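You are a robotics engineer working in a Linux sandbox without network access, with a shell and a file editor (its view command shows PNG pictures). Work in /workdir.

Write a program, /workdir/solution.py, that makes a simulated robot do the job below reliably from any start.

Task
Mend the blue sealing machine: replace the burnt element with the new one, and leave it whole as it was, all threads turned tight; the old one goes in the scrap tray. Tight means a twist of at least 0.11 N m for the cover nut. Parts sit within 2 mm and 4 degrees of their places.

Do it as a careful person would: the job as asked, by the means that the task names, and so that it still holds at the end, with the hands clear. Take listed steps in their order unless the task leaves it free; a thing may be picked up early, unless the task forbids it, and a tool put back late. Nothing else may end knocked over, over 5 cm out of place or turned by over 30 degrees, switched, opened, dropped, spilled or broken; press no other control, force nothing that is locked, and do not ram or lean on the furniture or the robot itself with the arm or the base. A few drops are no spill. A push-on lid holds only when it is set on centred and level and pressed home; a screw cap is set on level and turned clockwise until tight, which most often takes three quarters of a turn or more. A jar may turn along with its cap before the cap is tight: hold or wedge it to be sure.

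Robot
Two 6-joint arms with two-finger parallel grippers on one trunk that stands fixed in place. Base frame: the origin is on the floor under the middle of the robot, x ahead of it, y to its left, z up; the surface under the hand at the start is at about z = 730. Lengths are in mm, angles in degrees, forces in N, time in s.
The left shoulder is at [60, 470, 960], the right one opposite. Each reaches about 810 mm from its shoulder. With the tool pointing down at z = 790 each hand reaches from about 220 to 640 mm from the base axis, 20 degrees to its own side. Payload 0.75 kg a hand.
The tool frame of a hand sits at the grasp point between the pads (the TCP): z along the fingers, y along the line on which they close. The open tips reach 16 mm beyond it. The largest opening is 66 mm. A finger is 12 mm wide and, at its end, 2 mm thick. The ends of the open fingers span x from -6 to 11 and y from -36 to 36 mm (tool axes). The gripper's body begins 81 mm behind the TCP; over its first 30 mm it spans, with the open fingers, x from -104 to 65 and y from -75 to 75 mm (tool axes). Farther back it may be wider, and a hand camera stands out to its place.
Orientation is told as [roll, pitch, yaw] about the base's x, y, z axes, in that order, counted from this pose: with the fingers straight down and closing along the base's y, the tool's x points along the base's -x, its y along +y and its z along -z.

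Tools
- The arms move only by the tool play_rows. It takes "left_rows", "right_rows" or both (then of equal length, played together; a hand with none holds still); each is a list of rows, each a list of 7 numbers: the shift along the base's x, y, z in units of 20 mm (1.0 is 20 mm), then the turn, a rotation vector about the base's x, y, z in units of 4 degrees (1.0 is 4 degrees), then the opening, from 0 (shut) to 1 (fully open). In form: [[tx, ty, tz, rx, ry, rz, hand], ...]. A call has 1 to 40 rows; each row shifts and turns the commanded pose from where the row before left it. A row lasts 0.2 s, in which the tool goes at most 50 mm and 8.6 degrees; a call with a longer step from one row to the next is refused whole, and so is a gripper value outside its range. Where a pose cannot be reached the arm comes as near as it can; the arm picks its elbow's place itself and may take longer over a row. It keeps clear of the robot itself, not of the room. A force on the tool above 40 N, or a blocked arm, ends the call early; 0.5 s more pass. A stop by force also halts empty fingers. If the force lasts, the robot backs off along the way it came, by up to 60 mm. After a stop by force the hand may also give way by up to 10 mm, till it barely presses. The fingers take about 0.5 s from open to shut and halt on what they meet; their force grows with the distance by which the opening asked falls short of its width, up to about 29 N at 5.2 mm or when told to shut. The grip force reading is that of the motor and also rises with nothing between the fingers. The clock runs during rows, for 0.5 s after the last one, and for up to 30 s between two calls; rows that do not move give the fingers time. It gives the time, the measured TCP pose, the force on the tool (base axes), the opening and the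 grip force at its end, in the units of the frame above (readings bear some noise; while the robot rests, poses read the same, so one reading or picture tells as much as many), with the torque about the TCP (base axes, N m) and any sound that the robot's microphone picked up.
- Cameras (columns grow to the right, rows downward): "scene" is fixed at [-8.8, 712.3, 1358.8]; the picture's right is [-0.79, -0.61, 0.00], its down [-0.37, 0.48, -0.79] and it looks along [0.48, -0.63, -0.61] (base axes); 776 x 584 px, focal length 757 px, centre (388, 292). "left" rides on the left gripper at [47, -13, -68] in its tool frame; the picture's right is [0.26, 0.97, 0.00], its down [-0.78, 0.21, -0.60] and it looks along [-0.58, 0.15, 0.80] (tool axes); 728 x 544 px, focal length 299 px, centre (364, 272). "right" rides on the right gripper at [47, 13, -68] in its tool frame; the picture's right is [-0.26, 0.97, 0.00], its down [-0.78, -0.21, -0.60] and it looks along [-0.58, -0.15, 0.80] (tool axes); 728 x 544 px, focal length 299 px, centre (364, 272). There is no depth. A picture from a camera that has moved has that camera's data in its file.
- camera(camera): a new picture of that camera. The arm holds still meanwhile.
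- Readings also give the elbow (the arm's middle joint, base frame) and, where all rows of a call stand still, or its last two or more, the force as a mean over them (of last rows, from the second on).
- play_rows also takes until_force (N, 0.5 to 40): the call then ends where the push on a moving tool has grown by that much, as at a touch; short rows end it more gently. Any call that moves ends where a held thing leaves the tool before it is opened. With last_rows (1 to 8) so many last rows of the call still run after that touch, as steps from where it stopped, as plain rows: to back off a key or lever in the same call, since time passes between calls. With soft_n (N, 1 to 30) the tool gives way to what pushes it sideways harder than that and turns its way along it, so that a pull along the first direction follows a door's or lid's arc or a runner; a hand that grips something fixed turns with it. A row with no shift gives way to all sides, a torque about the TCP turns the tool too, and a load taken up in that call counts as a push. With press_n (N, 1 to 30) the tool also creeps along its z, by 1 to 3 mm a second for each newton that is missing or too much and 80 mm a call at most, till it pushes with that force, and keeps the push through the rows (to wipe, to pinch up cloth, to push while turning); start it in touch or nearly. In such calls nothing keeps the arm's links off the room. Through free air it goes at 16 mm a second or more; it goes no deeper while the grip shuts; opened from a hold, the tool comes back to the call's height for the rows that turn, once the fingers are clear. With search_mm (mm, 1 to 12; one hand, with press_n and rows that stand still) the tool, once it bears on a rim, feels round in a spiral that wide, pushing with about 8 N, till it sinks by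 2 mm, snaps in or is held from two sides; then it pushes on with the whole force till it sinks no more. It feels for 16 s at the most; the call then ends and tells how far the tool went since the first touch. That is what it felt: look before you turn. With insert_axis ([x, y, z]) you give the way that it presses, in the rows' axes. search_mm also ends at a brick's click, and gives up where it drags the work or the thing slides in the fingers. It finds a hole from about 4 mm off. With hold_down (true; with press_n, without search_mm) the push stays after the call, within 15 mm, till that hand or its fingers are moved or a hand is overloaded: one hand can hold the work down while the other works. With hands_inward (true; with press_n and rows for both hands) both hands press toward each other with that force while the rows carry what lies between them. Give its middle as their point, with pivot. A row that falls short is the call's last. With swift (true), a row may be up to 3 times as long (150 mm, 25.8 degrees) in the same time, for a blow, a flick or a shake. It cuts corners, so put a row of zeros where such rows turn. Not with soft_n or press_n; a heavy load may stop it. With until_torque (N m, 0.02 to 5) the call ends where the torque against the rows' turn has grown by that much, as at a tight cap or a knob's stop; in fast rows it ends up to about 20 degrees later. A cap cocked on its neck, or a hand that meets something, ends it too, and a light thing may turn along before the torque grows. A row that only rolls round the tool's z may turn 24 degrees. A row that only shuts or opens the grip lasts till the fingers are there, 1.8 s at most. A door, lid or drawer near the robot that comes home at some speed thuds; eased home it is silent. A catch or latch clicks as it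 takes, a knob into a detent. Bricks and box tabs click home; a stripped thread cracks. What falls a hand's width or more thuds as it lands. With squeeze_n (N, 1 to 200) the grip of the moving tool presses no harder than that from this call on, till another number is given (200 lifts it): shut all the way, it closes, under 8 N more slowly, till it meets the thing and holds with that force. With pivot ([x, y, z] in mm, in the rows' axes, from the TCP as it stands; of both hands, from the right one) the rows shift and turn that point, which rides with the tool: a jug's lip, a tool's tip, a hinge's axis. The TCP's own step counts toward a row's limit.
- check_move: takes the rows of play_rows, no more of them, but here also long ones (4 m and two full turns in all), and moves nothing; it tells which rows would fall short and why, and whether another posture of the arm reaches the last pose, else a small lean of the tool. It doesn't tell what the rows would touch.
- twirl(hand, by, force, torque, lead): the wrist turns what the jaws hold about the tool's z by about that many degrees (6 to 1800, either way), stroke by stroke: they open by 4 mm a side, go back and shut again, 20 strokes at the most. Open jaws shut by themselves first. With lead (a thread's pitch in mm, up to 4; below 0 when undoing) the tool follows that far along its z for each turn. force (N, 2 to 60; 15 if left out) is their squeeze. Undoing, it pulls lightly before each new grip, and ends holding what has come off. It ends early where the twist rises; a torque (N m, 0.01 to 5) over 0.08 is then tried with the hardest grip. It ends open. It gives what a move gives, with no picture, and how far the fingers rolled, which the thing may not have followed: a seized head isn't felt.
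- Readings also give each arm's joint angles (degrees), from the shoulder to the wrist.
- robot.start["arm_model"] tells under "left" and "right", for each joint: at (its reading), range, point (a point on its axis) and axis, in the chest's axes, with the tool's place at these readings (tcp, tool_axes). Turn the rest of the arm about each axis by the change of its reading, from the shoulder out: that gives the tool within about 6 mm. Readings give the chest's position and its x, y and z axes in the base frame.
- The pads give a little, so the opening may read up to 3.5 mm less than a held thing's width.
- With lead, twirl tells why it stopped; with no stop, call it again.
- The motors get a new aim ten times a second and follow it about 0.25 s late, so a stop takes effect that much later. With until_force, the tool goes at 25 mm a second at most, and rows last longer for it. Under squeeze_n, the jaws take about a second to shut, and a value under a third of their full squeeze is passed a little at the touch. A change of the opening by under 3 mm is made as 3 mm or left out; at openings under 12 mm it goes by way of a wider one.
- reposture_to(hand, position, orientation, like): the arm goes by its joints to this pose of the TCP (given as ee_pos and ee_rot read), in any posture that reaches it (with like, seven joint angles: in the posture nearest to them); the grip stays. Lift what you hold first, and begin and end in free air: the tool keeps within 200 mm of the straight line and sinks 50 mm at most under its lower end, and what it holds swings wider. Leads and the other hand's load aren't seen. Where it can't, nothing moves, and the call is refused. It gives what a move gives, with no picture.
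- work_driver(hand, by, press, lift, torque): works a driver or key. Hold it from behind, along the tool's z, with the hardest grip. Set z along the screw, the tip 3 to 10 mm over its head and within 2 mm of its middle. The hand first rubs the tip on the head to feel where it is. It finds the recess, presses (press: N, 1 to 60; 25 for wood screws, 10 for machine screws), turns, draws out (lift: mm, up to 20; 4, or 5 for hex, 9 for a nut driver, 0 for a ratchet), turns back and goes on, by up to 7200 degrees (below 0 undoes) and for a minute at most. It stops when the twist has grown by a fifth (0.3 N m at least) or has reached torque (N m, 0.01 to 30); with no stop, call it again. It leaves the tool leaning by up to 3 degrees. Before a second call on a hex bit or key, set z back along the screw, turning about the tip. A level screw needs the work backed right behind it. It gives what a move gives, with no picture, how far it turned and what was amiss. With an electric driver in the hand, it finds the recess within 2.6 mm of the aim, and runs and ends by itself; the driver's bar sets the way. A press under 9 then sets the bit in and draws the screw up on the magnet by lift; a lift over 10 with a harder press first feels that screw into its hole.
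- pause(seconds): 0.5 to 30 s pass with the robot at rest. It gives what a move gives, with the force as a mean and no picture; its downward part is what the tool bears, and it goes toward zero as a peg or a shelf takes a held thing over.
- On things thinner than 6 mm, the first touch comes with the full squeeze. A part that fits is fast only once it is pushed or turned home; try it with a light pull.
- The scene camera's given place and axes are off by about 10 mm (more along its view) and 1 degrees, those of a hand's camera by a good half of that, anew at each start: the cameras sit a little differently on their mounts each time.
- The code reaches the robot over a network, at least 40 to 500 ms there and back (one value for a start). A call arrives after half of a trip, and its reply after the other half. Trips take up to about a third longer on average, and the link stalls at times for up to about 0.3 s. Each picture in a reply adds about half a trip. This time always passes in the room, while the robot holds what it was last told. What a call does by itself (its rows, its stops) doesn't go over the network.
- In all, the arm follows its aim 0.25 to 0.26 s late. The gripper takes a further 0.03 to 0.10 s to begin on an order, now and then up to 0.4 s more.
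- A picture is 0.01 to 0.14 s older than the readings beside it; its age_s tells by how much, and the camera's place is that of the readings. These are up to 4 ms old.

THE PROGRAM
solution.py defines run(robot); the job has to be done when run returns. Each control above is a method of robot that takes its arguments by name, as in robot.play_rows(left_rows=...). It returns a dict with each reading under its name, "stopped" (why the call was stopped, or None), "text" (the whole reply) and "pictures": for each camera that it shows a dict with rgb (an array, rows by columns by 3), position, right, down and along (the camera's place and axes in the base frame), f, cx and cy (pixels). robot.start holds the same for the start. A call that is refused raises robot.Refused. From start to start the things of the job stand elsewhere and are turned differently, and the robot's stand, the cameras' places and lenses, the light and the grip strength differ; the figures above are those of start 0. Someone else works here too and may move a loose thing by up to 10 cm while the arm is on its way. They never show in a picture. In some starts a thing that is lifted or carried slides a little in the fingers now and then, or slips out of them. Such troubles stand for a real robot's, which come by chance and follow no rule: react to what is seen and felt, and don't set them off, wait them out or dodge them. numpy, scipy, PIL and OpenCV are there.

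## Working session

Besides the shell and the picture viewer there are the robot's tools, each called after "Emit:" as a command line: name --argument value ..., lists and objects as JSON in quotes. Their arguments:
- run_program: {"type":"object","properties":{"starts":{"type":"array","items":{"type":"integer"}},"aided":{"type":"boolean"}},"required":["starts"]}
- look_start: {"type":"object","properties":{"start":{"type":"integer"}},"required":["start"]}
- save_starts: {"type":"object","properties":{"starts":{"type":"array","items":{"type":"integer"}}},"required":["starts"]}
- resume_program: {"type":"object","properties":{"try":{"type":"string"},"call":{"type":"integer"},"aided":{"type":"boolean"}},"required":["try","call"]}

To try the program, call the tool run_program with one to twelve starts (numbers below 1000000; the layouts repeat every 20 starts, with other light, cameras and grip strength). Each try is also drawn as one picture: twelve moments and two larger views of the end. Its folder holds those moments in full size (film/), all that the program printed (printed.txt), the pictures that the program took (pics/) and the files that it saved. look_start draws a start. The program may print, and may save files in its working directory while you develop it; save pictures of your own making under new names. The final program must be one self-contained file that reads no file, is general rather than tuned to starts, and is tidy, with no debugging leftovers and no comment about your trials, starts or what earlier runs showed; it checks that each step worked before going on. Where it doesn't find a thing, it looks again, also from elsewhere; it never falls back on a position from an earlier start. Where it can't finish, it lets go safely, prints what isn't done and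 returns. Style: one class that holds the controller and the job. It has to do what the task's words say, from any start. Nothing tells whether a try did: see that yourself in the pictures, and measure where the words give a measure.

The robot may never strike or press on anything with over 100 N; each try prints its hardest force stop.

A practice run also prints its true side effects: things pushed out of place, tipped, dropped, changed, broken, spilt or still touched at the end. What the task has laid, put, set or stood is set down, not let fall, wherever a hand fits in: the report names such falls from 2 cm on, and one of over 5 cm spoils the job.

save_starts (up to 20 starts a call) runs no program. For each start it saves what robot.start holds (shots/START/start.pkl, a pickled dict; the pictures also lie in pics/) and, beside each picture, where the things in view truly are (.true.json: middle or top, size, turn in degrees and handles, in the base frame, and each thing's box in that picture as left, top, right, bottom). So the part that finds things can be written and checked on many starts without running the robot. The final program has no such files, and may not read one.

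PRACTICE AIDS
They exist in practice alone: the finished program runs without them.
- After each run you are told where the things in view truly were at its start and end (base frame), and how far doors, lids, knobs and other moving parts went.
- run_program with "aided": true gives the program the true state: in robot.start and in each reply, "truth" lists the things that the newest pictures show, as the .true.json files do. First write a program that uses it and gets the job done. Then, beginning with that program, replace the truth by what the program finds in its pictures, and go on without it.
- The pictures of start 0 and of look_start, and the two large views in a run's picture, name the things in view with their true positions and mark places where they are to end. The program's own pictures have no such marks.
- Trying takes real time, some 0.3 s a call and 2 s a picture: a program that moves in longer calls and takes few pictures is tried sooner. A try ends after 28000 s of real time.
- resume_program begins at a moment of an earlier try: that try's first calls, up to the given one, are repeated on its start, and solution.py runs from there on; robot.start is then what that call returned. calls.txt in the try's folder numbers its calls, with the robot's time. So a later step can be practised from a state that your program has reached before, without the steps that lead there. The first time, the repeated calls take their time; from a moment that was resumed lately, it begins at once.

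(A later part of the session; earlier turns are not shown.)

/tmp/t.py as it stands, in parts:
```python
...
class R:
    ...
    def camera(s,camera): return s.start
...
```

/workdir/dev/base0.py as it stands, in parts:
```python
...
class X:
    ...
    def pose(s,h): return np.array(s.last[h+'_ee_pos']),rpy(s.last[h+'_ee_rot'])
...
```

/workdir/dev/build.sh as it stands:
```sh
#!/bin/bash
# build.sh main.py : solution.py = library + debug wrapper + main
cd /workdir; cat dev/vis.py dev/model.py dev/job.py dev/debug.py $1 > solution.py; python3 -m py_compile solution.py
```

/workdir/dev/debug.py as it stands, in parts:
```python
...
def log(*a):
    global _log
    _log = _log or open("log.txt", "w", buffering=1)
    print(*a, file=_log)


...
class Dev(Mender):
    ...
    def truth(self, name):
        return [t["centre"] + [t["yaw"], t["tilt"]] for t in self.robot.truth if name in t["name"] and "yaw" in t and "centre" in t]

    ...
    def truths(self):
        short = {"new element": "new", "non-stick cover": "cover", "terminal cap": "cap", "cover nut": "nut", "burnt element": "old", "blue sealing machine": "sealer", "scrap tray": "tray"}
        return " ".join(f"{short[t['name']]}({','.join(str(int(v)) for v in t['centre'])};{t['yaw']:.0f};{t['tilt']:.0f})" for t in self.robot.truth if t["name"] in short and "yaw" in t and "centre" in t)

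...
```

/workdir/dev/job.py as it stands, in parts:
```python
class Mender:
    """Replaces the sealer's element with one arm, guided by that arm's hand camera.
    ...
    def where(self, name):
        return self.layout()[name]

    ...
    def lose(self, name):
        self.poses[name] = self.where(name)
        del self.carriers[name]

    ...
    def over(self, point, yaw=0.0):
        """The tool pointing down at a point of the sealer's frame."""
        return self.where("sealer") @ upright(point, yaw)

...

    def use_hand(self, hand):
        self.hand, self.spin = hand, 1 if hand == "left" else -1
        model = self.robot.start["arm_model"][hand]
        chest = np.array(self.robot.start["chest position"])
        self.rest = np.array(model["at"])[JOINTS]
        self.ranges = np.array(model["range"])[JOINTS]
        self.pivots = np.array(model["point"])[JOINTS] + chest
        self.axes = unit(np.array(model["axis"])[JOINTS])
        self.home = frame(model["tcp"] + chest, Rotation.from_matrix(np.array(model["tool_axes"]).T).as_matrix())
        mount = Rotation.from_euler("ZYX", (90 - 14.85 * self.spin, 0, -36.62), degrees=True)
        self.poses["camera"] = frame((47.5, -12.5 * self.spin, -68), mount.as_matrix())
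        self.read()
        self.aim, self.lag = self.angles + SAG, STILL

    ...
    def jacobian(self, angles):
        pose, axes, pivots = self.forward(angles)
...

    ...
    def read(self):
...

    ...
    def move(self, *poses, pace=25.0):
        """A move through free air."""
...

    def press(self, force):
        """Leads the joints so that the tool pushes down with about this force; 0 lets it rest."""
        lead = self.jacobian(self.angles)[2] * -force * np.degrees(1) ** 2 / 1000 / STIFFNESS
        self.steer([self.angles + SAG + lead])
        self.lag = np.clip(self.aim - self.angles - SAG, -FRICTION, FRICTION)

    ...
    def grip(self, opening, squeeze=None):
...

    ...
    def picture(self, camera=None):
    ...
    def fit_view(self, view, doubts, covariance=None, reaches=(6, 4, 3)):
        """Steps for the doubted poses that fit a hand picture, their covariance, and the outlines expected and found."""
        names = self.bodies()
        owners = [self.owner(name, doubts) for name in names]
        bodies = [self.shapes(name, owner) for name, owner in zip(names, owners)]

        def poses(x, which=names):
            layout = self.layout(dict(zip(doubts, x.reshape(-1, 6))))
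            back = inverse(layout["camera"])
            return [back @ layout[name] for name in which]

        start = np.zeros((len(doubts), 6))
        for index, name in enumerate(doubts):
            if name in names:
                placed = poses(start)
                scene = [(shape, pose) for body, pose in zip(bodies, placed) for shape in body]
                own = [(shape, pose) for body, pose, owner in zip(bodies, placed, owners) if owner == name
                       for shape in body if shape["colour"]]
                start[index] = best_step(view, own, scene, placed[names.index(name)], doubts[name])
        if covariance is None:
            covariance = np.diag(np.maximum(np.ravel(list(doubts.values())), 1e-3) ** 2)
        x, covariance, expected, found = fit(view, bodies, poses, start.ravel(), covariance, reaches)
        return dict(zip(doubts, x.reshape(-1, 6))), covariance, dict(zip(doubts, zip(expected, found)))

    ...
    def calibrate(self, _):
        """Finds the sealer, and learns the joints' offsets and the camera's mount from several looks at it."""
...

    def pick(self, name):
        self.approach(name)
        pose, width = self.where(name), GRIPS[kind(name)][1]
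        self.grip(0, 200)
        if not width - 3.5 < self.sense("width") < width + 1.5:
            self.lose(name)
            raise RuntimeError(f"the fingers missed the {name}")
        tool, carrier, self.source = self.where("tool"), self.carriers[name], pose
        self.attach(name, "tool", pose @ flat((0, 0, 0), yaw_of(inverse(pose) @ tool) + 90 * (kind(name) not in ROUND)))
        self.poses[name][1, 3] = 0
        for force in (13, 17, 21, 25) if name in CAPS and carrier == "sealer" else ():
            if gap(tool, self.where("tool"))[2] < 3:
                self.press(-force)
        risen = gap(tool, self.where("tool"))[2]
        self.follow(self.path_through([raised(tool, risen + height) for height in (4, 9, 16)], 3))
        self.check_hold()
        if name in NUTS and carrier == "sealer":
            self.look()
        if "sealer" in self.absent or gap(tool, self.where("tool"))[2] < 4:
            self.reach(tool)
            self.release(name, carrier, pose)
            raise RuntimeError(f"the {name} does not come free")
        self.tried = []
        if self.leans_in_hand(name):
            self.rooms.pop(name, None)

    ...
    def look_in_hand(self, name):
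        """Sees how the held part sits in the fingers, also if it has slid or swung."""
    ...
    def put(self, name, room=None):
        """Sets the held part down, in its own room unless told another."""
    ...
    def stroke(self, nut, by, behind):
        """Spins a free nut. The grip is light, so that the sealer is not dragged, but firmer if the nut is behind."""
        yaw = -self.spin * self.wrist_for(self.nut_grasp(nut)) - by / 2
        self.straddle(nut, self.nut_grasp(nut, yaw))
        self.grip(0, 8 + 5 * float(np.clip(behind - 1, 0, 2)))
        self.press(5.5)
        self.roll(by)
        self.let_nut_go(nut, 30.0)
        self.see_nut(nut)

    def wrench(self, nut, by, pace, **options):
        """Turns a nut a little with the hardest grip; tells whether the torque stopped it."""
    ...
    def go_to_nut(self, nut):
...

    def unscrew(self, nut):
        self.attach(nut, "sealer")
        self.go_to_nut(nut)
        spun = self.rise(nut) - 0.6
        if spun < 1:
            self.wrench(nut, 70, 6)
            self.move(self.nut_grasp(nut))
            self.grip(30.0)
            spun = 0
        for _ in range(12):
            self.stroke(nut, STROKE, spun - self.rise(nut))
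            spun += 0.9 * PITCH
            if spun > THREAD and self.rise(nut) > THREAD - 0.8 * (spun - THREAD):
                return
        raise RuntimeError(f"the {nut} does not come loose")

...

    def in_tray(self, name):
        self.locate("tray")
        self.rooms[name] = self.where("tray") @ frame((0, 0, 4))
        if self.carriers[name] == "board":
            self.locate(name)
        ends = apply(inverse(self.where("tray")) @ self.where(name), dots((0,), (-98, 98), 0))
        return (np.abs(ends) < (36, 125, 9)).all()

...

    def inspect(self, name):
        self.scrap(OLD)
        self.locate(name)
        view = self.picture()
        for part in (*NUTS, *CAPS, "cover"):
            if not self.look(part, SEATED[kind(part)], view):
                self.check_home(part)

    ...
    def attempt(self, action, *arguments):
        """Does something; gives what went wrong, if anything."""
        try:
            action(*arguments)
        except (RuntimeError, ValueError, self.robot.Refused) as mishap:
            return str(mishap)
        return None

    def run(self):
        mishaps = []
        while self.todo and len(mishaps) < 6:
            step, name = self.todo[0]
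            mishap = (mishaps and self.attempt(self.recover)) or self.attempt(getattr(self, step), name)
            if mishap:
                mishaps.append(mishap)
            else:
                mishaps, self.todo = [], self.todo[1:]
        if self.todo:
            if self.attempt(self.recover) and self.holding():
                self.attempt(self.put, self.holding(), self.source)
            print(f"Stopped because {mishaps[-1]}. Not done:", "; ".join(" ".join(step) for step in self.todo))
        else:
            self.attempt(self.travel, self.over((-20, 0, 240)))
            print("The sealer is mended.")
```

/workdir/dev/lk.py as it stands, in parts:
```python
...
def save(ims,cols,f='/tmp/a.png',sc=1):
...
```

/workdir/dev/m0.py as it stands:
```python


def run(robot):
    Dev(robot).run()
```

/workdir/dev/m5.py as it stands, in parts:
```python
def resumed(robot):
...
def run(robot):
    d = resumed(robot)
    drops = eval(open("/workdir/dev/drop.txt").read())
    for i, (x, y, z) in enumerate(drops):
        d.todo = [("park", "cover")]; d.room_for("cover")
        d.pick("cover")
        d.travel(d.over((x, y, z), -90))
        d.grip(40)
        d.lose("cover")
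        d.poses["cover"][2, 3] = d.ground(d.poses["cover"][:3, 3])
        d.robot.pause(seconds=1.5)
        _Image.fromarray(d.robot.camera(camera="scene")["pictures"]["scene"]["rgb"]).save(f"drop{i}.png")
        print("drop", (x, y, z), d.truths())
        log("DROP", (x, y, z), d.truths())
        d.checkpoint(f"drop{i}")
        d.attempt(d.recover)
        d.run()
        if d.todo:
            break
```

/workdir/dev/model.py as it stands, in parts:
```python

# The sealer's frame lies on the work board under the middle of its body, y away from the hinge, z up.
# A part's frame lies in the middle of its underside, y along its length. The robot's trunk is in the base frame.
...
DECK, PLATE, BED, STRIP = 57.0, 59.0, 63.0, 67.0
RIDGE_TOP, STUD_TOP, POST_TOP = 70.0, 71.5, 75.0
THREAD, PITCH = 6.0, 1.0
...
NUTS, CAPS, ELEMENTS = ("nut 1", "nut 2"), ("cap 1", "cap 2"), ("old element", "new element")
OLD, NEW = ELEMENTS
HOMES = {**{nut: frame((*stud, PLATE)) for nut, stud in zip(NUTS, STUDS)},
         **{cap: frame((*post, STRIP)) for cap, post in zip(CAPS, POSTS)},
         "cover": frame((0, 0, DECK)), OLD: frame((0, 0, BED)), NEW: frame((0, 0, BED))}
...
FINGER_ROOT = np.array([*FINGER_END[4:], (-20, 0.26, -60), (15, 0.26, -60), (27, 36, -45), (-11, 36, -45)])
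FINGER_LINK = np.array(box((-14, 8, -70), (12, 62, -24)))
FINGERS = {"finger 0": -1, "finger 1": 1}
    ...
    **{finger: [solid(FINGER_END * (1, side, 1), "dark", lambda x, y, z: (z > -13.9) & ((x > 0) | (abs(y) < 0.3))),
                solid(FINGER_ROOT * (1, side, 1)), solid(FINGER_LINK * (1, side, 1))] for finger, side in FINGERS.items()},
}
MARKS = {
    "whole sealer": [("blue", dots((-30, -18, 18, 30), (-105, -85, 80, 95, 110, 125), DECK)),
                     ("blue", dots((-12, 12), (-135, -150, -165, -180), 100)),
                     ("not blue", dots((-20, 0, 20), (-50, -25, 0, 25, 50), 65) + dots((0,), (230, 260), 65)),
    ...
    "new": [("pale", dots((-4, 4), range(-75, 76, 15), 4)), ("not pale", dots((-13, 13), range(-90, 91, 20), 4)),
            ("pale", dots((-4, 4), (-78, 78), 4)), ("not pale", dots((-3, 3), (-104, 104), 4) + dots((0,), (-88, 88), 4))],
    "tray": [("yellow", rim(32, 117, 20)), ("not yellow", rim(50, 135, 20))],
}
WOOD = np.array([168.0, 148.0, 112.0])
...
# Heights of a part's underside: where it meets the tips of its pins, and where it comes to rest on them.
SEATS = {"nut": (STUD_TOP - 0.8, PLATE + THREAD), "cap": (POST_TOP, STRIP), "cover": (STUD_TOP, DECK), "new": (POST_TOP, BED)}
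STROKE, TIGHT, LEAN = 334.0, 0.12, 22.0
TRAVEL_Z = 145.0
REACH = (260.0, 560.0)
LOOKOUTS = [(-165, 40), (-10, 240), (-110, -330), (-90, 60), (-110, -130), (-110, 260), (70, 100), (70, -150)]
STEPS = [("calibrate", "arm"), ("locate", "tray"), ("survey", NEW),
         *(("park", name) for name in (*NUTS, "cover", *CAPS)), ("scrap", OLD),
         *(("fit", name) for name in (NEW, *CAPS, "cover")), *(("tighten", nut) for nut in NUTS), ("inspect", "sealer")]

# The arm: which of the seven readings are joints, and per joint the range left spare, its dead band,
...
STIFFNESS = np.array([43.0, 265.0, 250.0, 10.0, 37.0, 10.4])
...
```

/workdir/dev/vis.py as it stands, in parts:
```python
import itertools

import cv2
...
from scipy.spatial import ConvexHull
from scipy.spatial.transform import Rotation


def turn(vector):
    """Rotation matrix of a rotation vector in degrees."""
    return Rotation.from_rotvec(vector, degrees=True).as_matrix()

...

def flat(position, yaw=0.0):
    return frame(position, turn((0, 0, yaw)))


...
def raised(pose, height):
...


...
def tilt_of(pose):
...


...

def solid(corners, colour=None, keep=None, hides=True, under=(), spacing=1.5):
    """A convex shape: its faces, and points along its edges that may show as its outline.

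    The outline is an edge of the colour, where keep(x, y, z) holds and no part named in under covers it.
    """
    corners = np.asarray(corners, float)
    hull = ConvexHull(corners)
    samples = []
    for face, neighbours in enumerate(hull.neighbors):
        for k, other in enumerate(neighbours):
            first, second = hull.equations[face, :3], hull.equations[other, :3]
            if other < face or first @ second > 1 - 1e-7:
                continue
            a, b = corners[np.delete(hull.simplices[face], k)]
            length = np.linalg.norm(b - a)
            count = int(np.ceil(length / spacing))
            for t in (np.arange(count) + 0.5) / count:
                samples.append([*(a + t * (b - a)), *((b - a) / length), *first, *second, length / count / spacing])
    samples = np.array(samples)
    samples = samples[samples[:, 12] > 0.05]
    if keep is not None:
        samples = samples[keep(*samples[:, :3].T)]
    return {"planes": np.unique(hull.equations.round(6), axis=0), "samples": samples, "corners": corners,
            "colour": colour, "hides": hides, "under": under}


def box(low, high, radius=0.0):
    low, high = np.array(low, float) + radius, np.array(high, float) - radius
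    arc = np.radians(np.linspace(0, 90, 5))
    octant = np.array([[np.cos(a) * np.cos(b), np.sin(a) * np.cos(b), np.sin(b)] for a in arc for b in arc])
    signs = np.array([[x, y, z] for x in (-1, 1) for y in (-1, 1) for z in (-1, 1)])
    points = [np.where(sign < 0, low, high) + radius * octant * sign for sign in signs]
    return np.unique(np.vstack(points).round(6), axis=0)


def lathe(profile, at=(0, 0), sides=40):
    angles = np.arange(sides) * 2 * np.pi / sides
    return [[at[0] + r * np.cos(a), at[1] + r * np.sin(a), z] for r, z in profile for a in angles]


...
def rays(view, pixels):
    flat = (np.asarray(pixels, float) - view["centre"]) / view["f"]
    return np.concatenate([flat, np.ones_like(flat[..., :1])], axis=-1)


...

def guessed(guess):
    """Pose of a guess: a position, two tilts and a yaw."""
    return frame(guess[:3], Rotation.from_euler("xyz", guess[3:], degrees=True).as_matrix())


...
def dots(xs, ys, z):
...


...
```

Emit:
resume_program --try "046_start110" --call 264 --aided true

```text
start 110: the program crashed; ended at 746 s after 96 calls; force stops 0; side effects: none; picture: runs/051_start110/film.png
truly, at the start (base frame, mm): new element middle [315.0, -50.0, 756.0], turned -90.0 degrees; non-stick cover middle [430.0, -160.0, 803.0], turned -90.0 degrees; terminal cap middle [430.0, -72.0, 815.0], turned -90.0 degrees; terminal cap middle [430.0, -248.0, 815.0], turned -90.0 degrees; cover nut middle [402.0, -118.0, 807.0], turned -90.0 degrees; cover nut middle [458.0, -202.0, 807.0], turned -90.0 degrees; burnt element middle [430.0, -160.0, 805.0], turned -90.0 degrees; sealing machine arm middle [430.0, -412.0, 843.0], turned to 178.0 degrees (shut 0.0, open 178.0); blue sealing machine middle [426.0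, -160.0, 794.0], turned -90.0 degrees; scrap tray middle [310.0, -330.0, 751.0], turned -90.0 degrees; sealer repair work board middle [355.0, -180.0, 742.0], turned -90.0 degrees; sealer repair leaflet middle [695.0, -189.0, 863.0], turned -98.0 degrees
truly, at the end (base frame, mm): new element middle [315.0, -50.0, 756.0], turned -90.0 degrees; non-stick cover middle [300.0, -146.0, 773.0], turned -106.0 degrees; terminal cap middle [422.0, -73.0, 815.0], turned -88.0 degrees; terminal cap middle [429.0, -249.0, 815.0], turned -88.0 degrees; cover nut middle [258.0, -124.0, 748.0], turned 131.0 degrees; cover nut middle [251.0, -170.0, 748.0], turned 113.0 degrees; burnt element middle [425.0, -161.0, 805.0], turned -88.0 degrees; scrap tray top [310.0, -330.0, 744.0], turned -90.0 degrees; sealing machine arm middle [434.0, -413.0, 843.0], turned to 178.0 degrees (shut 0.0, open 178.0); blue sealing machine middle [421.0, -161.0, 794.0], turned -88.0 degrees; sealer repair leaflet middle [695.0, -189.0, 863.0], turned -98.0 degrees; scrap tray middle [310.0, -330.0, 751.0], turned -90.0 degrees; sealer repair work board middle [355.0, -180.0, 742.0], turned -90.0 degrees; kitchen scale tare button middle [514.0, 445.0, 779.0], slid to -0.0 (shut 0.0, open 2.0); marker pen middle [510.0, 630.0, 769.0], turned -172.0 degrees; kitchen scale middle [600.0, 500.0, 769.0], turned -90.0 degrees
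truly, parts that move: sealing machine arm turns from 0 (shut) to 178 (open) degrees: 178 at the start, 178 to 178 on the way, 178 at the end; kitchen scale tare button slides from 0 (shut) to 2 (open) mm: -0 at the start, -0 to -0 on the way, -0 at the end
resumed /workdir/runs/046_start110/park_nut2.pkl
drop (-110, -295, 145) new(315,-50,756;-90;0) cover(331,-462,767;-88;17) cap(422,-73,815;-88;0) cap(429,-249,815;-88;0) nut(258,-124,748;131;0) nut(258,-172,748;107;0) old(425,-161,805;-88;0) tray(310,-330,751;-90;0) sealer(421,-161,794;-88;0)
The sealer is mended.
drop (-55, 0, 145) new(315,-50,756;-90;0) cover(300,-146,773;-106;121) cap(422,-73,815;-88;0) cap(429,-249,815;-88;0) nut(258,-124,748;131;0) nut(251,-170,748;113;0) old(425,-161,805;-88;0) sealer(421,-161,794;-88;0) tray(310,-330,751;-90;0)
mishap t=746 call 360 recover the cover was not found
mishap t=746 call 360 park cover 'cover'
Traceback (most recent call last):
  File "solution.py", line 1609, in run
    d.run()
    ~~~~~^^
  File "solution.py", line 1412, in run
    mishap = (mishaps and self.attempt(self.recover)) or self.attempt(getattr(self, step), name)
                                                         ~~~~~~~~~~~~^^^^^^^^^^^^^^^^^^^^^^^^^^^
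  File "solution.py", line 1559, in attempt
    result = super().attempt(wrapped, *arguments)
  File "solution.py", line 1403, in attempt
    action(*arguments)
    ~~~~~~^^^^^^^^^^^^
  File "solution.py", line 1551, in wrapped
    action(*a)
    ~~~~~~^^^^
  File "solution.py", line 1326, in park
    if not self.lies(name):
           ~~~~~~~~~^^^^^^
  File "solution.py", line 563, in lies
    return abs(self.where(name)[2, 3]) < 3 and tilt_of(self.where(name)) < 3
               ~~~~~~~~~~^^^^^^
  File "solution.py", line 537, in where
    return self.layout()[name]
           ~~~~~~~~~~~~~^^^^^^
KeyError: 'cover'
```

```bash
cd /workdir && python3 - <<'EOF'
p='dev/job.py'; s=open(p).read()
s=s.replace('''    def press(self, force):
        """Leads the joints so that the tool pushes down with about this force; 0 lets it rest."""
        lead = self.jacobian(self.angles)[2] * -force * np.degrees(1) ** 2 / 1000 / STIFFNESS
''','''    def press(self, force, aside=(0, 0)):
        """Leads the joints so that the tool pushes down, and aside, with about these forces; 0 lets it rest."""
        push = self.poses["board"][:3, :3] @ (*aside, -force)
        lead = push @ self.jacobian(self.angles)[:3] * np.degrees(1) ** 2 / 1000 / STIFFNESS
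''')
s=s.replace('''        """Spins a free nut. The grip is light, so that the sealer is not dragged, but firmer if the nut is behind."""
''','''        """Spins a free nut, gripping lightly unless it is behind, and bearing against any creep of the sealer."""
        crept = (self.where(nut) - HOMES[nut])[:2, 3]
''').replace('''        self.press(5.5)
''','''        self.press(5.5, -3 * crept / max(np.linalg.norm(crept), 6))
''')
open(p,'w').write(s)
EOF
sed -e '/^WANT/,$d' dev/m5.py > dev/m6.py; cat >> dev/m6.py <<'EOF'
WANT = ["046_start108/survey_new", "046_start127/survey_new", "046_start138/survey_new"]


def run(robot):
    d = resumed(robot)
    d.todo = [("park", "nut 1"), ("tighten", "nut 1")]
    d.run()
EOF
bash dev/build.sh dev/m6.py; grep "checkpoint survey" runs/046_start{108,127,138}/log.txt
```

```text
runs/046_start108/log.txt:== checkpoint survey_newelement 27 79.8
runs/046_start127/log.txt:== checkpoint survey_newelement 33 95.0
runs/046_start138/log.txt:== checkpoint survey_newelement 27 83.1
```

Emit:
resume_program --try "046_start108" --call 27

```text
start 108: the program ran to its end; ended at 578 s after 255 calls; force stops 0; side effects: none; picture: runs/052_start108/film.png
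truly, at the start (base frame, mm): new element middle [315.0, -50.0, 756.0], turned -90.0 degrees; non-stick cover middle [430.0, -160.0, 803.0], turned -90.0 degrees; terminal cap middle [430.0, -72.0, 815.0], turned -90.0 degrees; terminal cap middle [430.0, -248.0, 815.0], turned -90.0 degrees; cover nut middle [402.0, -118.0, 807.0], turned -90.0 degrees; cover nut middle [458.0, -202.0, 807.0], turned -90.0 degrees; burnt element middle [430.0, -160.0, 805.0], turned -90.0 degrees; scrap tray top [310.0, -330.0, 744.0], turned -90.0 degrees; sealing machine arm middle [430.0, -413.0, 843.0], turned to 178.0 degrees (shut 0.0, open 178.0); scrap tray middle [310.0, -330.0, 751.0], turned -90.0 degrees; blue sealing machine middle [425.0, -160.0, 794.0], turned -90.0 degrees; sealer repair work board middle [355.0, -180.0, 742.0], turned -90.0 degrees; sealer repair leaflet middle [691.0, -181.0, 863.0], turned -99.0 degrees
truly, at the end (base frame, mm): new element middle [315.0, -50.0, 756.0], turned -90.0 degrees; non-stick cover middle [424.0, -161.0, 803.0], turned -87.0 degrees; terminal cap middle [420.0, -73.0, 815.0], turned -87.0 degrees; terminal cap middle [428.0, -249.0, 815.0], turned -87.0 degrees; cover nut middle [394.0, -121.0, 807.0], turned 119.0 degrees; cover nut middle [454.0, -202.0, 807.0], turned -87.0 degrees; burnt element middle [424.0, -161.0, 805.0], turned -87.0 degrees; scrap tray top [310.0, -330.0, 744.0], turned -90.0 degrees; blue sealing machine middle [420.0, -162.0, 794.0], turned -87.0 degrees; sealer repair work board middle [355.0, -180.0, 742.0], turned -90.0 degrees; sealing machine arm middle [436.0, -414.0, 843.0], turned to 178.0 degrees (shut 0.0, open 178.0); scrap tray middle [310.0, -330.0, 751.0], turned -90.0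 degrees; sealer repair leaflet middle [691.0, -181.0, 863.0], turned -99.0 degrees; marker pen middle [510.0, 630.0, 769.0], turned -172.0 degrees; kitchen scale middle [600.0, 500.0, 769.0], turned -90.0 degrees
truly, parts that move: sealing machine arm turns from 0 (shut) to 178 (open) degrees: 178 at the start, 178 to 178 on the way, 178 at the end
resumed /workdir/runs/046_start108/survey_newelement.pkl
The sealer is mended.
```

```bash
cd /workdir && python3 dev/summ.py 052; grep -E "rise|wrench" runs/052_start108/log.txt | awk '{printf "%s %s; ", $1,$2}'; echo "[(0,125,145),(0,165,145),(0,90,145),(0,60,145),(0,145,145)]" > dev/drop.txt; sed -i 's/        d.attempt(d.recover)/        if d.attempt(d.recover):\n            break/' dev/m5.py; bash dev/build.sh dev/m5.py
```

```text
start108 
rise 0.02; wrench 70; rise 1.24; rise 2.42; rise 3.41; rise 4.21; rise 5.23; rise 6.18; rise 6.26; rise 6.40; rise 5.70; rise 4.91; rise 4.12; rise 3.46; rise 2.47; rise 1.40; wrench -80; wrench -80; wrench -80; wrench -24; wrench -24; 
```

Emit:
resume_program --try "046_start66" --call 270 --aided true

```text
start 66: the program ran to its end; ended at 1043 s after 243 calls; force stops 0; side effects: none; picture: runs/053_start66/film.png
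truly, at the start (base frame, mm): new element middle [265.0, 300.0, 756.0], turned -90.0 degrees; non-stick cover middle [380.0, 190.0, 803.0], turned -90.0 degrees; terminal cap middle [380.0, 278.0, 815.0], turned -90.0 degrees; terminal cap middle [380.0, 102.0, 815.0], turned -90.0 degrees; cover nut middle [352.0, 232.0, 807.0], turned -90.0 degrees; cover nut middle [408.0, 148.0, 807.0], turned -90.0 degrees; burnt element middle [380.0, 190.0, 805.0], turned -90.0 degrees; scrap tray top [260.0, 20.0, 744.0], turned -90.0 degrees; sealing machine arm middle [380.0, -63.0, 843.0], turned to 178.0 degrees (shut 0.0, open 178.0); scrap tray middle [260.0, 20.0, 751.0], turned -90.0 degrees; blue sealing machine middle [376.0, 190.0, 794.0], turned -90.0 degrees; sealer repair work board middle [305.0, 170.0, 742.0], turned -90.0 degrees; sealer repair leaflet middle [625.0, 255.0, 863.0], turned -91.0 degrees
truly, at the end (base frame, mm): new element middle [265.0, 300.0, 756.0], turned -90.0 degrees; non-stick cover middle [377.0, 434.0, 746.0], turned -89.0 degrees; terminal cap middle [378.0, 278.0, 815.0], turned -90.0 degrees; terminal cap middle [380.0, 102.0, 815.0], turned -90.0 degrees; cover nut middle [306.0, 228.0, 748.0], turned 135.0 degrees; cover nut middle [306.0, 371.0, 748.0], turned 117.0 degrees; burnt element middle [379.0, 190.0, 805.0], turned -90.0 degrees; blue sealing machine middle [374.0, 190.0, 794.0], turned -90.0 degrees; sealer repair work board middle [305.0, 170.0, 742.0], turned -90.0 degrees; sealing machine arm middle [381.0, -62.0, 843.0], turned to 178.0 degrees (shut 0.0, open 178.0); scrap tray middle [260.0, 20.0, 751.0], turned -90.0 degrees; sealer repair leaflet middle [625.0, 255.0, 863.0], turned -91.0 degrees
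truly, parts that move: sealing machine arm turns from 0 (shut) to 178 (open) degrees: 178 at the start, 178 to 178 on the way, 178 at the end; kitchen scale tare button slides from 0 (shut) to 2 (open) mm: -0 at the start, -0 to -0 on the way, -0 at the end
resumed /workdir/runs/046_start66/park_nut2.pkl
drop (0, 125, 145) new(265,300,756;-90;0) cover(378,350,787;-90;36) cap(378,278,815;-90;0) cap(380,102,815;-90;0) nut(306,228,748;135;0) nut(306,371,748;117;0) old(379,190,805;-90;0) sealer(374,190,794;-90;0) tray(260,20,751;-90;0)
The sealer is mended.
drop (0, 165, 145) new(265,300,756;-90;0) cover(374,360,783;-89;32) cap(378,278,815;-90;0) cap(380,102,815;-90;0) nut(306,228,748;135;0) nut(306,371,748;117;0) old(379,190,805;-90;0) sealer(374,190,794;-90;0) tray(260,20,751;-90;0)
The sealer is mended.
drop (0, 90, 145) new(265,300,756;-90;0) cover(372,284,824;-96;29) cap(380,102,815;-90;0) nut(306,228,748;135;0) nut(306,371,748;117;0) old(379,190,805;-90;0) sealer(374,190,794;-90;0) tray(260,20,751;-90;0)
The sealer is mended.
drop (0, 60, 145) new(265,300,756;-90;0) cover(370,247,823;-86;13) cap(378,278,815;-90;0) cap(380,102,815;-90;0) nut(306,228,748;135;0) nut(306,371,748;117;0) old(379,190,805;-90;0) sealer(374,190,794;-90;0) tray(260,20,751;-90;0)
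mishap t=871 call 434 park cover a move was stopped in row 14 (left hand): the held thing left the tool; the commanded pose
The sealer is mended.
drop (0, 145, 145) new(265,300,756;-90;0) cover(377,345,789;-89;39) cap(380,102,815;-90;0) nut(306,228,748;135;0) nut(306,371,748;117;0) old(379,190,805;-90;0) sealer(374,190,794;-90;0) tray(260,20,751;-90;0)
The sealer is mended.
```

```bash
cd /workdir && sed -e '/^WANT/,$d' dev/m5.py > dev/m7.py; cat >> dev/m7.py <<'EOF'
WANT = ["046_start66/park_nut2.", "046_start110/park_nut2."]


def run(robot):
    d = resumed(robot)
    d.pick(NEW)
    d.put(NEW)
    d.robot.camera(camera="scene")
    print("put", d.truths())
    for z in (60, 145):
        print(d.attempt(d.pick, NEW), tilt_of(d.poses[NEW]))
        d.look_in_hand(NEW)
        print(d.poses[NEW][:3, 3], tilt_of(d.poses[NEW]))
        d.move(raised(d.where("tool"), z - d.where("tool")[2, 3]))
        d.grip(40)
        d.lose(NEW)
        d.poses[NEW][2, 3] = 0
        d.robot.pause(seconds=1.5)
        _Image.fromarray(d.robot.camera(camera="scene")["pictures"]["scene"]["rgb"]).save(f"drop{z}.png")
        print("drop", z, d.truths())
        if d.attempt(d.recover):
            return
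    print(d.attempt(d.fetch, NEW))
    d.robot.camera(camera="scene")
    print("held", d.truths())
    d.put(NEW)
EOF
bash dev/build.sh dev/m7.py
```

```text
(no output)
```

Emit:
resume_program --try "046_start66" --call 270 --aided true

```text
start 66: the program ran to its end; ended at 687 s after 85 calls; force stops 0; side effects: none; picture: runs/054_start66/film.png
truly, at the start (base frame, mm): new element middle [265.0, 300.0, 756.0], turned -90.0 degrees; non-stick cover middle [380.0, 190.0, 803.0], turned -90.0 degrees; terminal cap middle [380.0, 278.0, 815.0], turned -90.0 degrees; terminal cap middle [380.0, 102.0, 815.0], turned -90.0 degrees; cover nut middle [352.0, 232.0, 807.0], turned -90.0 degrees; cover nut middle [408.0, 148.0, 807.0], turned -90.0 degrees; burnt element middle [380.0, 190.0, 805.0], turned -90.0 degrees; scrap tray top [260.0, 20.0, 744.0], turned -90.0 degrees; sealing machine arm middle [380.0, -63.0, 843.0], turned to 178.0 degrees (shut 0.0, open 178.0); scrap tray middle [260.0, 20.0, 751.0], turned -90.0 degrees; blue sealing machine middle [376.0, 190.0, 794.0], turned -90.0 degrees; sealer repair work board middle [305.0, 170.0, 742.0], turned -90.0 degrees; sealer repair leaflet middle [625.0, 255.0, 863.0], turned -91.0 degrees
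truly, at the end (base frame, mm): new element middle [333.0, 505.0, 742.0], turned -90.0 degrees; non-stick cover middle [379.0, 190.0, 803.0], turned -90.0 degrees; terminal cap middle [378.0, 278.0, 815.0], turned -90.0 degrees; terminal cap middle [380.0, 102.0, 815.0], turned -90.0 degrees; cover nut middle [306.0, 228.0, 748.0], turned 135.0 degrees; cover nut middle [306.0, 371.0, 748.0], turned 117.0 degrees; burnt element middle [379.0, 190.0, 805.0], turned -90.0 degrees; scrap tray top [260.0, 20.0, 744.0], turned -90.0 degrees; blue sealing machine middle [374.0, 190.0, 794.0], turned -90.0 degrees; sealer repair work board middle [305.0, 170.0, 742.0], turned -90.0 degrees; sealer repair leaflet middle [625.0, 255.0, 863.0], turned -91.0 degrees
truly, parts that move: sealing machine arm turns from 0 (shut) to 178 (open) degrees: 178 at the start, 178 to 178 on the way, 178 at the end; kitchen scale tare button slides from 0 (shut) to 2 (open) mm: -0 at the start, -0 to -0 on the way, -0 at the end
resumed /workdir/runs/046_start66/park_nut2.pkl
put new(328,506,742;-89;0) cover(379,190,803;-90;0) cap(378,278,815;-90;0) cap(380,102,815;-90;0) nut(306,228,748;135;0) nut(306,371,748;117;0) old(379,190,805;-90;0) sealer(374,190,794;-90;0)
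None 0.41750051612929356
[-48.08  -0.05  16.62] 0.8530782987936695
drop 60 new(331,506,742;-89;0) cover(379,190,803;-90;0) cap(378,278,815;-90;0) cap(380,102,815;-90;0) nut(306,228,748;135;0) nut(306,371,748;117;0) old(379,190,805;-90;0) sealer(374,190,794;-90;0)
None 0.3062869631120154
[-48.37  -0.06  16.44] 0.6850893038731135
drop 145 new(335,507,742;-88;0) cover(379,190,803;-90;0) cap(378,278,815;-90;0) cap(380,102,815;-90;0) nut(306,228,748;135;0) nut(306,371,748;117;0) old(379,190,805;-90;0) sealer(374,190,794;-90;0)
None
held new(335,508,758;-88;0) cover(379,190,803;-90;0) cap(378,278,815;-90;0) cap(380,102,815;-90;0) nut(306,228,748;135;0) nut(306,371,748;117;0) old(379,190,805;-90;0) sealer(374,190,794;-90;0)
```

```bash
cd /workdir && cat > /tmp/mz.py <<'EOF'
import glob,re,sys
for f in sorted(glob.glob(f'runs/{sys.argv[1]}_*/log.txt')):
    rows=[];out=[]
    for l in open(f):
        m=re.search(r'yaw=(\S+) .*M=\[([^]]*)\] w=(\S+) g=(\S+) lag=\[([^]]*)\]',l)
        if m: rows.append((float(m[1]),float(m[2].split(',')[2]),float(m[3]),float(m[4]),float(m[5].split()[5])))
        if l.startswith('   wrench'):
            t={'70':'u','-80':'T' if 'True' in l else 'w','-24':'s'}[l.split()[1]]
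            held=[r for r in rows[-6:] if r[3]>15]
            r=held[-2]
            out.append(f"{t}{r[1]:.2f}/{abs(r[4]):.1f}")
            g=r[3]
    print(f.split('/')[1][4:],f'g{g}',' '.join(out[2:]))
EOF
python3 /tmp/mz.py 046; python3 /tmp/mz.py 042
```

```text
start108 g32.8 w0.15/0.2 w0.14/0.2 T-0.25/0.0 s0.34/1.3 s0.31/0.8 w0.07/0.2 w0.16/0.9 T-0.21/0.0 s0.37/0.9 s0.35/0.8
start110 g27.5 w0.07/0.0 w0.06/0.1 T-0.18/0.0 s0.23/0.6 s0.19/0.4 w0.12/0.1 w0.10/0.0 T-0.24/0.0 s0.25/0.3 s0.34/0.7
start119 g33.4 w0.16/0.2 w0.09/0.3 T-0.23/0.0 s0.36/0.3 s0.31/0.6 w0.14/0.4 w0.11/0.1 w0.17/0.3 T-0.29/0.0 s0.25/0.5 s0.27/0.5
start127 g22.1 w0.12/0.3 w0.12/0.1 T-0.18/0.0 s0.19/0.2 s0.19/0.0 w0.17/0.4 T0.03/0.0 s0.29/0.5 s0.31/1.1
start128 g32.9 w0.12/0.3 w0.08/0.2 T-0.29/0.0 s0.25/0.5 s0.25/0.2 w0.15/0.3 w0.18/0.2 T-0.20/0.0 s0.26/0.4 s0.21/0.4
start138 g30.6 w0.12/0.2 w0.18/0.1 w0.26/0.8 w0.28/0.2 w0.28/0.1 T-0.26/0.0 s0.29/0.0 s0.28/0.3 w0.09/0.4 w0.12/0.6 T-0.28/0.0 s0.34/0.8 s0.31/0.7
start66 g28.9 w0.15/0.6 w0.17/0.7 T-0.16/0.0 s0.30/0.9 s0.20/0.7 w0.13/0.3 w0.09/0.0 T-0.12/0.0 s0.18/0.5 s0.20/0.6
start69 g30.6 w0.09/0.1 w0.03/0.1 T-0.23/0.0 s0.35/0.6 s0.36/0.7 w0.12/0.4 w0.13/0.1 T-0.15/0.0 s0.33/0.5 s0.43/0.6
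start71 g26.1 w0.19/0.7 w0.17/0.0 T-0.22/0.0 s0.17/0.1 s0.29/0.9 w0.13/0.7 w0.17/0.4 w0.14/0.3 w0.17/0.4 w0.19/0.3 T-0.22/0.0 s0.22/0.8 s0.27/0.7
start72 g25.5 w0.14/0.7 w0.04/0.4 T-0.18/0.0 s0.20/0.4 s0.29/0.9 w0.14/0.3 w0.05/0.2 w0.13/0.1 T-0.23/0.0 s0.22/0.5 s0.19/0.6
start81 g33.4 w0.12/0.4 w0.13/0.3 T-0.17/0.0 s0.33/1.2 s0.34/0.8 w0.15/0.4 w0.11/0.6 T-0.22/0.0 s0.30/0.2 s0.36/1.0
start84 g33.0 w0.16/0.2 w0.06/0.1 T-0.21/0.0 s0.43/1.4 s0.46/0.6 w0.17/0.4 w0.18/0.5 T-0.21/0.0 s0.39/1.2 s0.29/0.5
start107 g32.9 w0.10/0.2 w0.08/0.3 T-0.23/0.0 s0.31/0.6 s0.32/0.8 w0.12/0.2 w0.14/0.2 T-0.28/0.0 s0.22/0.4 s0.27/0.4
start118 g33.0 w0.08/0.1 w0.10/0.1 T-0.32/0.0 s0.38/0.9 s0.34/1.0 w0.16/0.3 w0.17/0.1 T-0.25/0.0 s0.28/0.6 s0.34/0.6
start61 g24.8 w0.06/0.4 w0.12/0.3 T-0.24/0.0 s0.25/0.2 s0.29/0.4
start62 g25.1 w0.05/0.3 w0.07/0.1 T-0.23/0.0 s0.16/0.1 s0.16/0.4 w0.12/0.4 w0.11/0.7 T-0.26/0.0 s0.17/0.8 s0.17/0.7
start63 g29.4 w0.14/0.5 w0.16/0.2 T-0.28/0.0 s0.33/0.2 s0.35/0.4 w0.14/0.4 w0.16/0.5 w0.09/0.0 T-0.12/0.0 s0.21/0.0 s0.27/0.3
start64 g33.1 w0.16/0.3 w0.08/0.4 T-0.23/0.0 s0.30/0.7 s0.30/0.6 w0.14/0.5 w0.14/0.8 T-0.22/0.0 s0.33/0.9 s0.29/1.1
start65 g24.0 w0.12/0.3 w0.07/0.0 T-0.28/0.0 s0.26/0.3 s0.35/0.3 w0.15/0.1 w0.13/0.1 T-0.12/0.0 s0.20/0.3 s0.24/0.4
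start87 g26.4 w0.15/0.3 w0.04/0.2 T-0.19/0.0 s0.11/0.0 s0.17/0.3 w0.10/0.7 w0.14/0.2 T-0.23/0.0 s0.32/0.8 s0.26/0.4
start88 g22.8 
start90 g21.0 w0.08/0.2 w0.12/0.3 w0.26/0.2 T-0.18/0.0 s0.15/0.3 s0.24/0.4 w0.11/0.1 w0.06/0.1 T-0.19/0.0 s0.23/0.1 s0.20/0.1
start98 g33.2 w0.11/0.3 w0.12/0.4 T-0.26/0.0 s0.24/0.4 s0.37/0.5
start99 g20.6 
```

```bash
cd /workdir && cat > dev/m8.py <<'EOF'


def run(robot):
    d = Dev(robot)
    d.calibrate(None)

    def show(tag):
        d.move(raised(d.where("tool"), 22), pace=8)
        d.picture()
        sealer = d.truth("blue")
        print(tag, [t[3] - sealer[0][3] for t in d.truth("cover nut")] if sealer else d.truth("cover nut"))

    for nut in NUTS:
        d.go_to_nut(nut)
        d.wrench(nut, 70, 6)
        show(nut + " loosened")
        d.grip(27.0)
        n = 1
        while not d.wrench(nut, -80, 3, until_torque=TIGHT) and n < 5:
            n += 1
        show(f"  stop after {n}")
        for k in range(3):
            d.wrench(nut, -24, 1)
            show("  slip")
EOF
bash dev/build.sh dev/m8.py
```

```text
(no output)
```

Emit:
run_program --starts '[99,84]' --aided true

```text
start 99: the program ran to its end; ended at 276 s after 147 calls; force stops 0; side effects: none; picture: runs/055_start99/film.png
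truly, at the start (base frame, mm): new element middle [315.0, -50.0, 756.0], turned -90.0 degrees; non-stick cover middle [430.0, -160.0, 803.0], turned -90.0 degrees; terminal cap middle [430.0, -72.0, 815.0], turned -90.0 degrees; terminal cap middle [430.0, -248.0, 815.0], turned -90.0 degrees; cover nut middle [402.0, -118.0, 807.0], turned -90.0 degrees; cover nut middle [458.0, -202.0, 807.0], turned -90.0 degrees; burnt element middle [430.0, -160.0, 805.0], turned -90.0 degrees; scrap tray top [310.0, -330.0, 744.0], turned -90.0 degrees; sealing machine arm middle [430.0, -413.0, 843.0], turned to 178.0 degrees (shut 0.0, open 178.0); blue sealing machine middle [425.0, -160.0, 794.0], turned -90.0 degrees; sealer repair work board middle [355.0, -180.0, 742.0], turned -90.0 degrees; scrap tray middle [310.0, -330.0, 751.0], turned -90.0 degrees; sealer repair leaflet middle [680.0, -131.0, 863.0], turned -95.0 degrees
truly, at the end (base frame, mm): new element middle [315.0, -50.0, 756.0], turned -90.0 degrees; non-stick cover middle [429.0, -161.0, 803.0], turned -90.0 degrees; terminal cap middle [429.0, -73.0, 815.0], turned -90.0 degrees; terminal cap middle [430.0, -249.0, 815.0], turned -90.0 degrees; cover nut middle [401.0, -119.0, 807.0], turned -105.0 degrees; cover nut middle [457.0, -203.0, 807.0], turned -104.0 degrees; burnt element middle [429.0, -161.0, 805.0], turned -90.0 degrees; scrap tray top [310.0, -330.0, 744.0], turned -90.0 degrees; blue sealing machine middle [425.0, -161.0, 794.0], turned -90.0 degrees; sealer repair work board middle [355.0, -180.0, 742.0], turned -90.0 degrees; sealing machine arm middle [431.0, -413.0, 843.0], turned to 178.0 degrees (shut 0.0, open 178.0); scrap tray middle [310.0, -330.0, 751.0], turned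 -90.0 degrees; sealer repair leaflet middle [680.0, -131.0, 863.0], turned -95.0 degrees; kitchen scale tare button middle [514.0, 445.0, 779.0], slid to -0.0 (shut 0.0, open 2.0); marker pen middle [510.0, 630.0, 769.0], turned -172.0 degrees; kitchen scale middle [600.0, 500.0, 769.0], turned -90.0 degrees
truly, parts that move: sealing machine arm turns from 0 (shut) to 178 (open) degrees: 178 at the start, 178 to 178 on the way, 178 at the end; kitchen scale tare button slides from 0 (shut) to 2 (open) mm: -0 at the start, -0 to -0 on the way, -0 at the end
nut 1 loosened [69.0, 0.0]
  stop after 2 [-11.0, 0.0]
  slip [-12.0, 0.0]
  slip [-14.0, 0.0]
  slip [-15.0, 0.0]
nut 2 loosened [-15.0, 69.0]
  stop after 1 [-15.0, -7.0]
  slip [-15.0, -11.0]
  slip [-15.0, -12.0]
  slip [-15.0, -14.0]

start 84: the program crashed; ended at 171 s after 75 calls; force stops 0; side effects: seal nut a is still touched; picture: runs/055_start84/film.png
truly, at the start (base frame, mm): new element middle [265.0, 250.0, 756.0], turned -90.0 degrees; non-stick cover middle [380.0, 140.0, 803.0], turned -90.0 degrees; terminal cap middle [380.0, 228.0, 815.0], turned -90.0 degrees; terminal cap middle [380.0, 52.0, 815.0], turned -90.0 degrees; cover nut middle [352.0, 182.0, 807.0], turned -90.0 degrees; cover nut middle [408.0, 98.0, 807.0], turned -90.0 degrees; burnt element middle [380.0, 140.0, 805.0], turned -90.0 degrees; scrap tray top [260.0, -30.0, 744.0], turned -90.0 degrees; sealing machine arm middle [380.0, -113.0, 843.0], turned to 178.0 degrees (shut 0.0, open 178.0); scrap tray middle [260.0, -30.0, 751.0], turned -90.0 degrees; blue sealing machine middle [376.0, 140.0, 794.0], turned -90.0 degrees; sealer repair work board middle [305.0, 120.0, 742.0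], turned -90.0 degrees; sealer repair leaflet middle [615.0, 116.0, 863.0], turned -92.0 degrees
truly, at the end (base frame, mm): new element middle [265.0, 250.0, 756.0], turned -90.0 degrees; non-stick cover middle [380.0, 140.0, 803.0], turned -90.0 degrees; terminal cap middle [379.0, 228.0, 815.0], turned -90.0 degrees; terminal cap middle [380.0, 52.0, 815.0], turned -90.0 degrees; cover nut middle [352.0, 182.0, 807.0], turned -114.0 degrees; cover nut middle [408.0, 98.0, 807.0], turned -90.0 degrees; burnt element middle [380.0, 140.0, 805.0], turned -90.0 degrees; scrap tray top [260.0, -30.0, 744.0], turned -90.0 degrees; blue sealing machine middle [375.0, 140.0, 794.0], turned -90.0 degrees; sealer repair work board middle [305.0, 120.0, 742.0], turned -90.0 degrees; scrap tray middle [260.0, -30.0, 751.0], turned -90.0 degrees; sealer repair leaflet middle [615.0, 116.0, 863.0], turned -92.0 degrees; sealing machine arm middle [380.0, -112.0, 843.0], turned to 178.0 degrees (shut 0.0, open 178.0)
truly, parts that move: sealing machine arm turns from 0 (shut) to 178 (open) degrees: 178 at the start, 178 to 178 on the way, 178 at the end
nut 1 loosened [69.0, 0.0]
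  stop after 2 [-14.0, 0.0]
  slip [-22.0, 0.0]
  slip [-24.0, 0.0]
Traceback (most recent call last):
  File "solution.py", line 1599, in run
    d.wrench(nut, -24, 1)
    ~~~~~~~~^^^^^^^^^^^^^
  File "solution.py", line 1574, in wrench
    result = super().wrench(nut, by, pace, **options)
  File "solution.py", line 1249, in wrench
    self.straddle(nut, self.nut_grasp(nut, -by / 2, deep=True))
    ~~~~~~~~~~~~~^^^^^^^^^^^^^^^^^^^^^^^^^^^^^^^^^^^^^^^^^^^^^^
  File "solution.py", line 1215, in straddle
    self.settle(pose, (1.1, 1.5, 1), tries=6)
    ~~~~~~~~~~~^^^^^^^^^^^^^^^^^^^^^^^^^^^^^^
  File "solution.py", line 749, in settle
    self.move(pose)
    ~~~~~~~~~^^^^^^
  File "solution.py", line 723, in move
    raise RuntimeError("something is in the way")
RuntimeError: something is in the way
```

```bash
cd /workdir && mkdir -p dev/old/c10b && cp dev/*.py dev/old/c10b/ && cat dev/vis.py dev/model.py dev/job.py > /tmp/all.py && awk 'length>120{print FILENAME":"FNR": "length}' dev/vis.py dev/model.py dev/job.py && python3 - <<'EOF'
import ast,re,collections
src=open('/tmp/all.py').read(); t=ast.parse(src)
names=collections.Counter(n.id for n in ast.walk(t) if isinstance(n,ast.Name) and isinstance(n.ctx,ast.Load))
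attrs=collections.Counter(n.attr for n in ast.walk(t) if isinstance(n,ast.Attribute) and isinstance(n.ctx,ast.Load))
for n in t.body:
    if isinstance(n,ast.FunctionDef) and not names[n.name]: print('unused fn',n.name)
    if isinstance(n,ast.Assign):
        for x in ast.walk(n):
            if isinstance(x,ast.Name) and isinstance(x.ctx,ast.Store) and not names[x.id]: print('unused const',x.id)
    if isinstance(n,ast.ClassDef):
        for m in n.body:
            if isinstance(m,ast.FunctionDef) and not attrs[m.name]: print('method not referenced',m.name)
        for x in ast.walk(n):
            if isinstance(x,ast.Attribute) and isinstance(x.ctx,ast.Store) and not attrs[x.attr]: print('attr',x.attr)
for f in ast.walk(t):
    if isinstance(f,ast.FunctionDef):
        st={x.id for x in ast.walk(f) if isinstance(x,ast.Name) and isinstance(x.ctx,ast.Store)}|{a.arg for a in f.args.args}
        ld={x.id for x in ast.walk(f) if isinstance(x,ast.Name) and isinstance(x.ctx,ast.Load)}
        u=st-ld-{'_','self'}
        if u: print(f.name,'unused local',u)
        top={n.name for n in t.body if isinstance(n,ast.FunctionDef)}
        if st&top: print(f.name,'shadows',st&top)
print([f.name for f in ast.walk(t) if isinstance(f,ast.FunctionDef) and not ast.get_docstring(f) and len(f.body)>3])
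EOF
```

```text
dev/model.py:60: 123
dev/model.py:75: 123
dev/model.py:85: 126
dev/job.py:304: 121
method not referenced __init__
method not referenced calibrate
method not referenced tighten
method not referenced survey
method not referenced park
method not referenced fit
method not referenced inspect
method not referenced run
rays shadows {'flat'}
['frame', 'box', 'score', '__init__', 'use_hand', 'picture', 'pick', 'release', 'unscrew', 'in_tray', 'inspect']
```

```bash
cd /workdir && python3 - <<'EOF'
def edit(p,pairs):
    s=open(p).read()
    for a,b in pairs:
        assert s.count(a)==1,(a,s.count(a))
        s=s.replace(a,b)
    open(p,'w').write(s)
edit('dev/vis.py',[
('import itertools\n','''"""Mends the blue sealing machine: takes it apart, scraps the burnt element, fits the new one and closes it again.

Things are found by their colours and then measured by laying the outlines of their shapes on the pictures' edges.
Lengths are in mm, angles in degrees, forces in N; a pose is a 4 x 4 matrix.
"""
import itertools
'''),
('''from scipy.spatial.transform import Rotation


def turn(''','''from scipy.spatial.transform import Rotation


# ---- poses ----

def turn('''),
('''def solid(corners''','''# ---- shapes and their outlines in a picture ----

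def solid(corners'''),
('''def box(low, high, radius=0.0):
''','''def box(low, high, radius=0.0):
    """The corners of a box with rounded edges."""
'''),
('''def lathe(profile, at=(0, 0), sides=40):
''','''def lathe(profile, at=(0, 0), sides=40):
    """The corners of a round body with a profile of radii and heights."""
'''),
('''    flat = (np.asarray(pixels, float) - view["centre"]) / view["f"]
    return np.concatenate([flat, np.ones_like(flat[..., :1])], axis=-1)
''','''    slopes = (np.asarray(pixels, float) - view["centre"]) / view["f"]
    return np.concatenate([slopes, np.ones_like(slopes[..., :1])], axis=-1)
'''),
('''def guessed(guess):''','''# ---- seeking a thing by its colours ----

def guessed(guess):'''),
('''def flat(position, yaw=0.0):
''','''def flat(position, yaw=0.0):
    """A level pose."""
'''),
])
edit('dev/model.py',[
('''# The sealer's frame lies''','''# ---- the things of the job and the arm ----

# The sealer's frame lies'''),
('''                solid(FINGER_ROOT * (1, side, 1)), solid(FINGER_LINK * (1, side, 1))] for finger, side in FINGERS.items()},
}
''','''                solid(FINGER_ROOT * (1, side, 1)), solid(FINGER_LINK * (1, side, 1))]
       for finger, side in FINGERS.items()},
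}
# For each kind of thing: colours, and points in its frame that show them.
'''),
('''            ("pale", dots((-4, 4), (-78, 78), 4)), ("not pale", dots((-3, 3), (-104, 104), 4) + dots((0,), (-88, 88), 4))],
''','''            ("pale", dots((-4, 4), (-78, 78), 4)),
            ("not pale", dots((-3, 3), (-104, 104), 4) + dots((0,), (-88, 88), 4))],
'''),
('''SEATS = {"nut": (STUD_TOP - 0.8, PLATE + THREAD), "cap": (POST_TOP, STRIP), "cover": (STUD_TOP, DECK), "new": (POST_TOP, BED)}
STROKE, TIGHT, LEAN = 334.0, 0.12, 22.0
TRAVEL_Z = 145.0
REACH = (260.0, 560.0)
LOOKOUTS''','''SEATS = {"nut": (STUD_TOP - 0.8, PLATE + THREAD), "cap": (POST_TOP, STRIP), "cover": (STUD_TOP, DECK),
         "new": (POST_TOP, BED)}
STROKE = 334.0  # the wrist's longest turn
TIGHT = 0.12  # N m
LEAN = 22.0  # of the hand, where it cannot come square to a part
TRAVEL_Z = 145.0
REACH = (260.0, 560.0)  # level distances from the shoulder at which the hand works well
# Places round the sealer from which the board is looked over.
LOOKOUTS'''),
])
edit('dev/job.py',[
('''        """Steps for the doubted poses that fit a hand picture, their covariance, and the outlines expected and found."""''',
 '''        """Steps for the doubted poses that fit a hand picture, their covariance, and outlines expected and found."""'''),
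('''    def use_hand(self, hand):
''','''    def use_hand(self, hand):
        """Makes this the working arm, with its own model and camera."""
'''),
('''    def pick(self, name):
''','''    def pick(self, name):
        """Grips a part and lifts it free; a cap is pulled off its post."""
'''),
('''    def unscrew(self, nut):
''','''    def unscrew(self, nut):
        """Breaks a nut loose and spins it up till it stands free on the end of its thread."""
'''),
('''    def in_tray(self, name):
''','''    def in_tray(self, name):
        """Looks whether a part lies in the tray, which is made its room."""
'''),
('''    def inspect(self, name):
''','''    def inspect(self, name):
        """A last look at the tray and at every outer part of the sealer."""
'''),
('''    def run(self):
''','''    def run(self):
        """Takes the steps in order; after a mishap it recovers and takes that step again."""
'''),
('except (RuntimeError, ValueError, self.robot.Refused)','except (RuntimeError, ValueError, LookupError, self.robot.Refused)'),
])
open('dev/mfinal.py','w').write('\n\ndef run(robot):\n    Mender(robot).run()\n')
open('dev/final.sh','w').write('#!/bin/bash\ncd /workdir; cat dev/vis.py dev/model.py dev/job.py dev/mfinal.py > solution.py; python3 -m py_compile solution.py\n')
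EOF
awk 'length>120{print FILENAME":"FNR": "length}' dev/vis.py dev/model.py dev/job.py; bash dev/build.sh dev/m0.py
```

```text
(no output)
```

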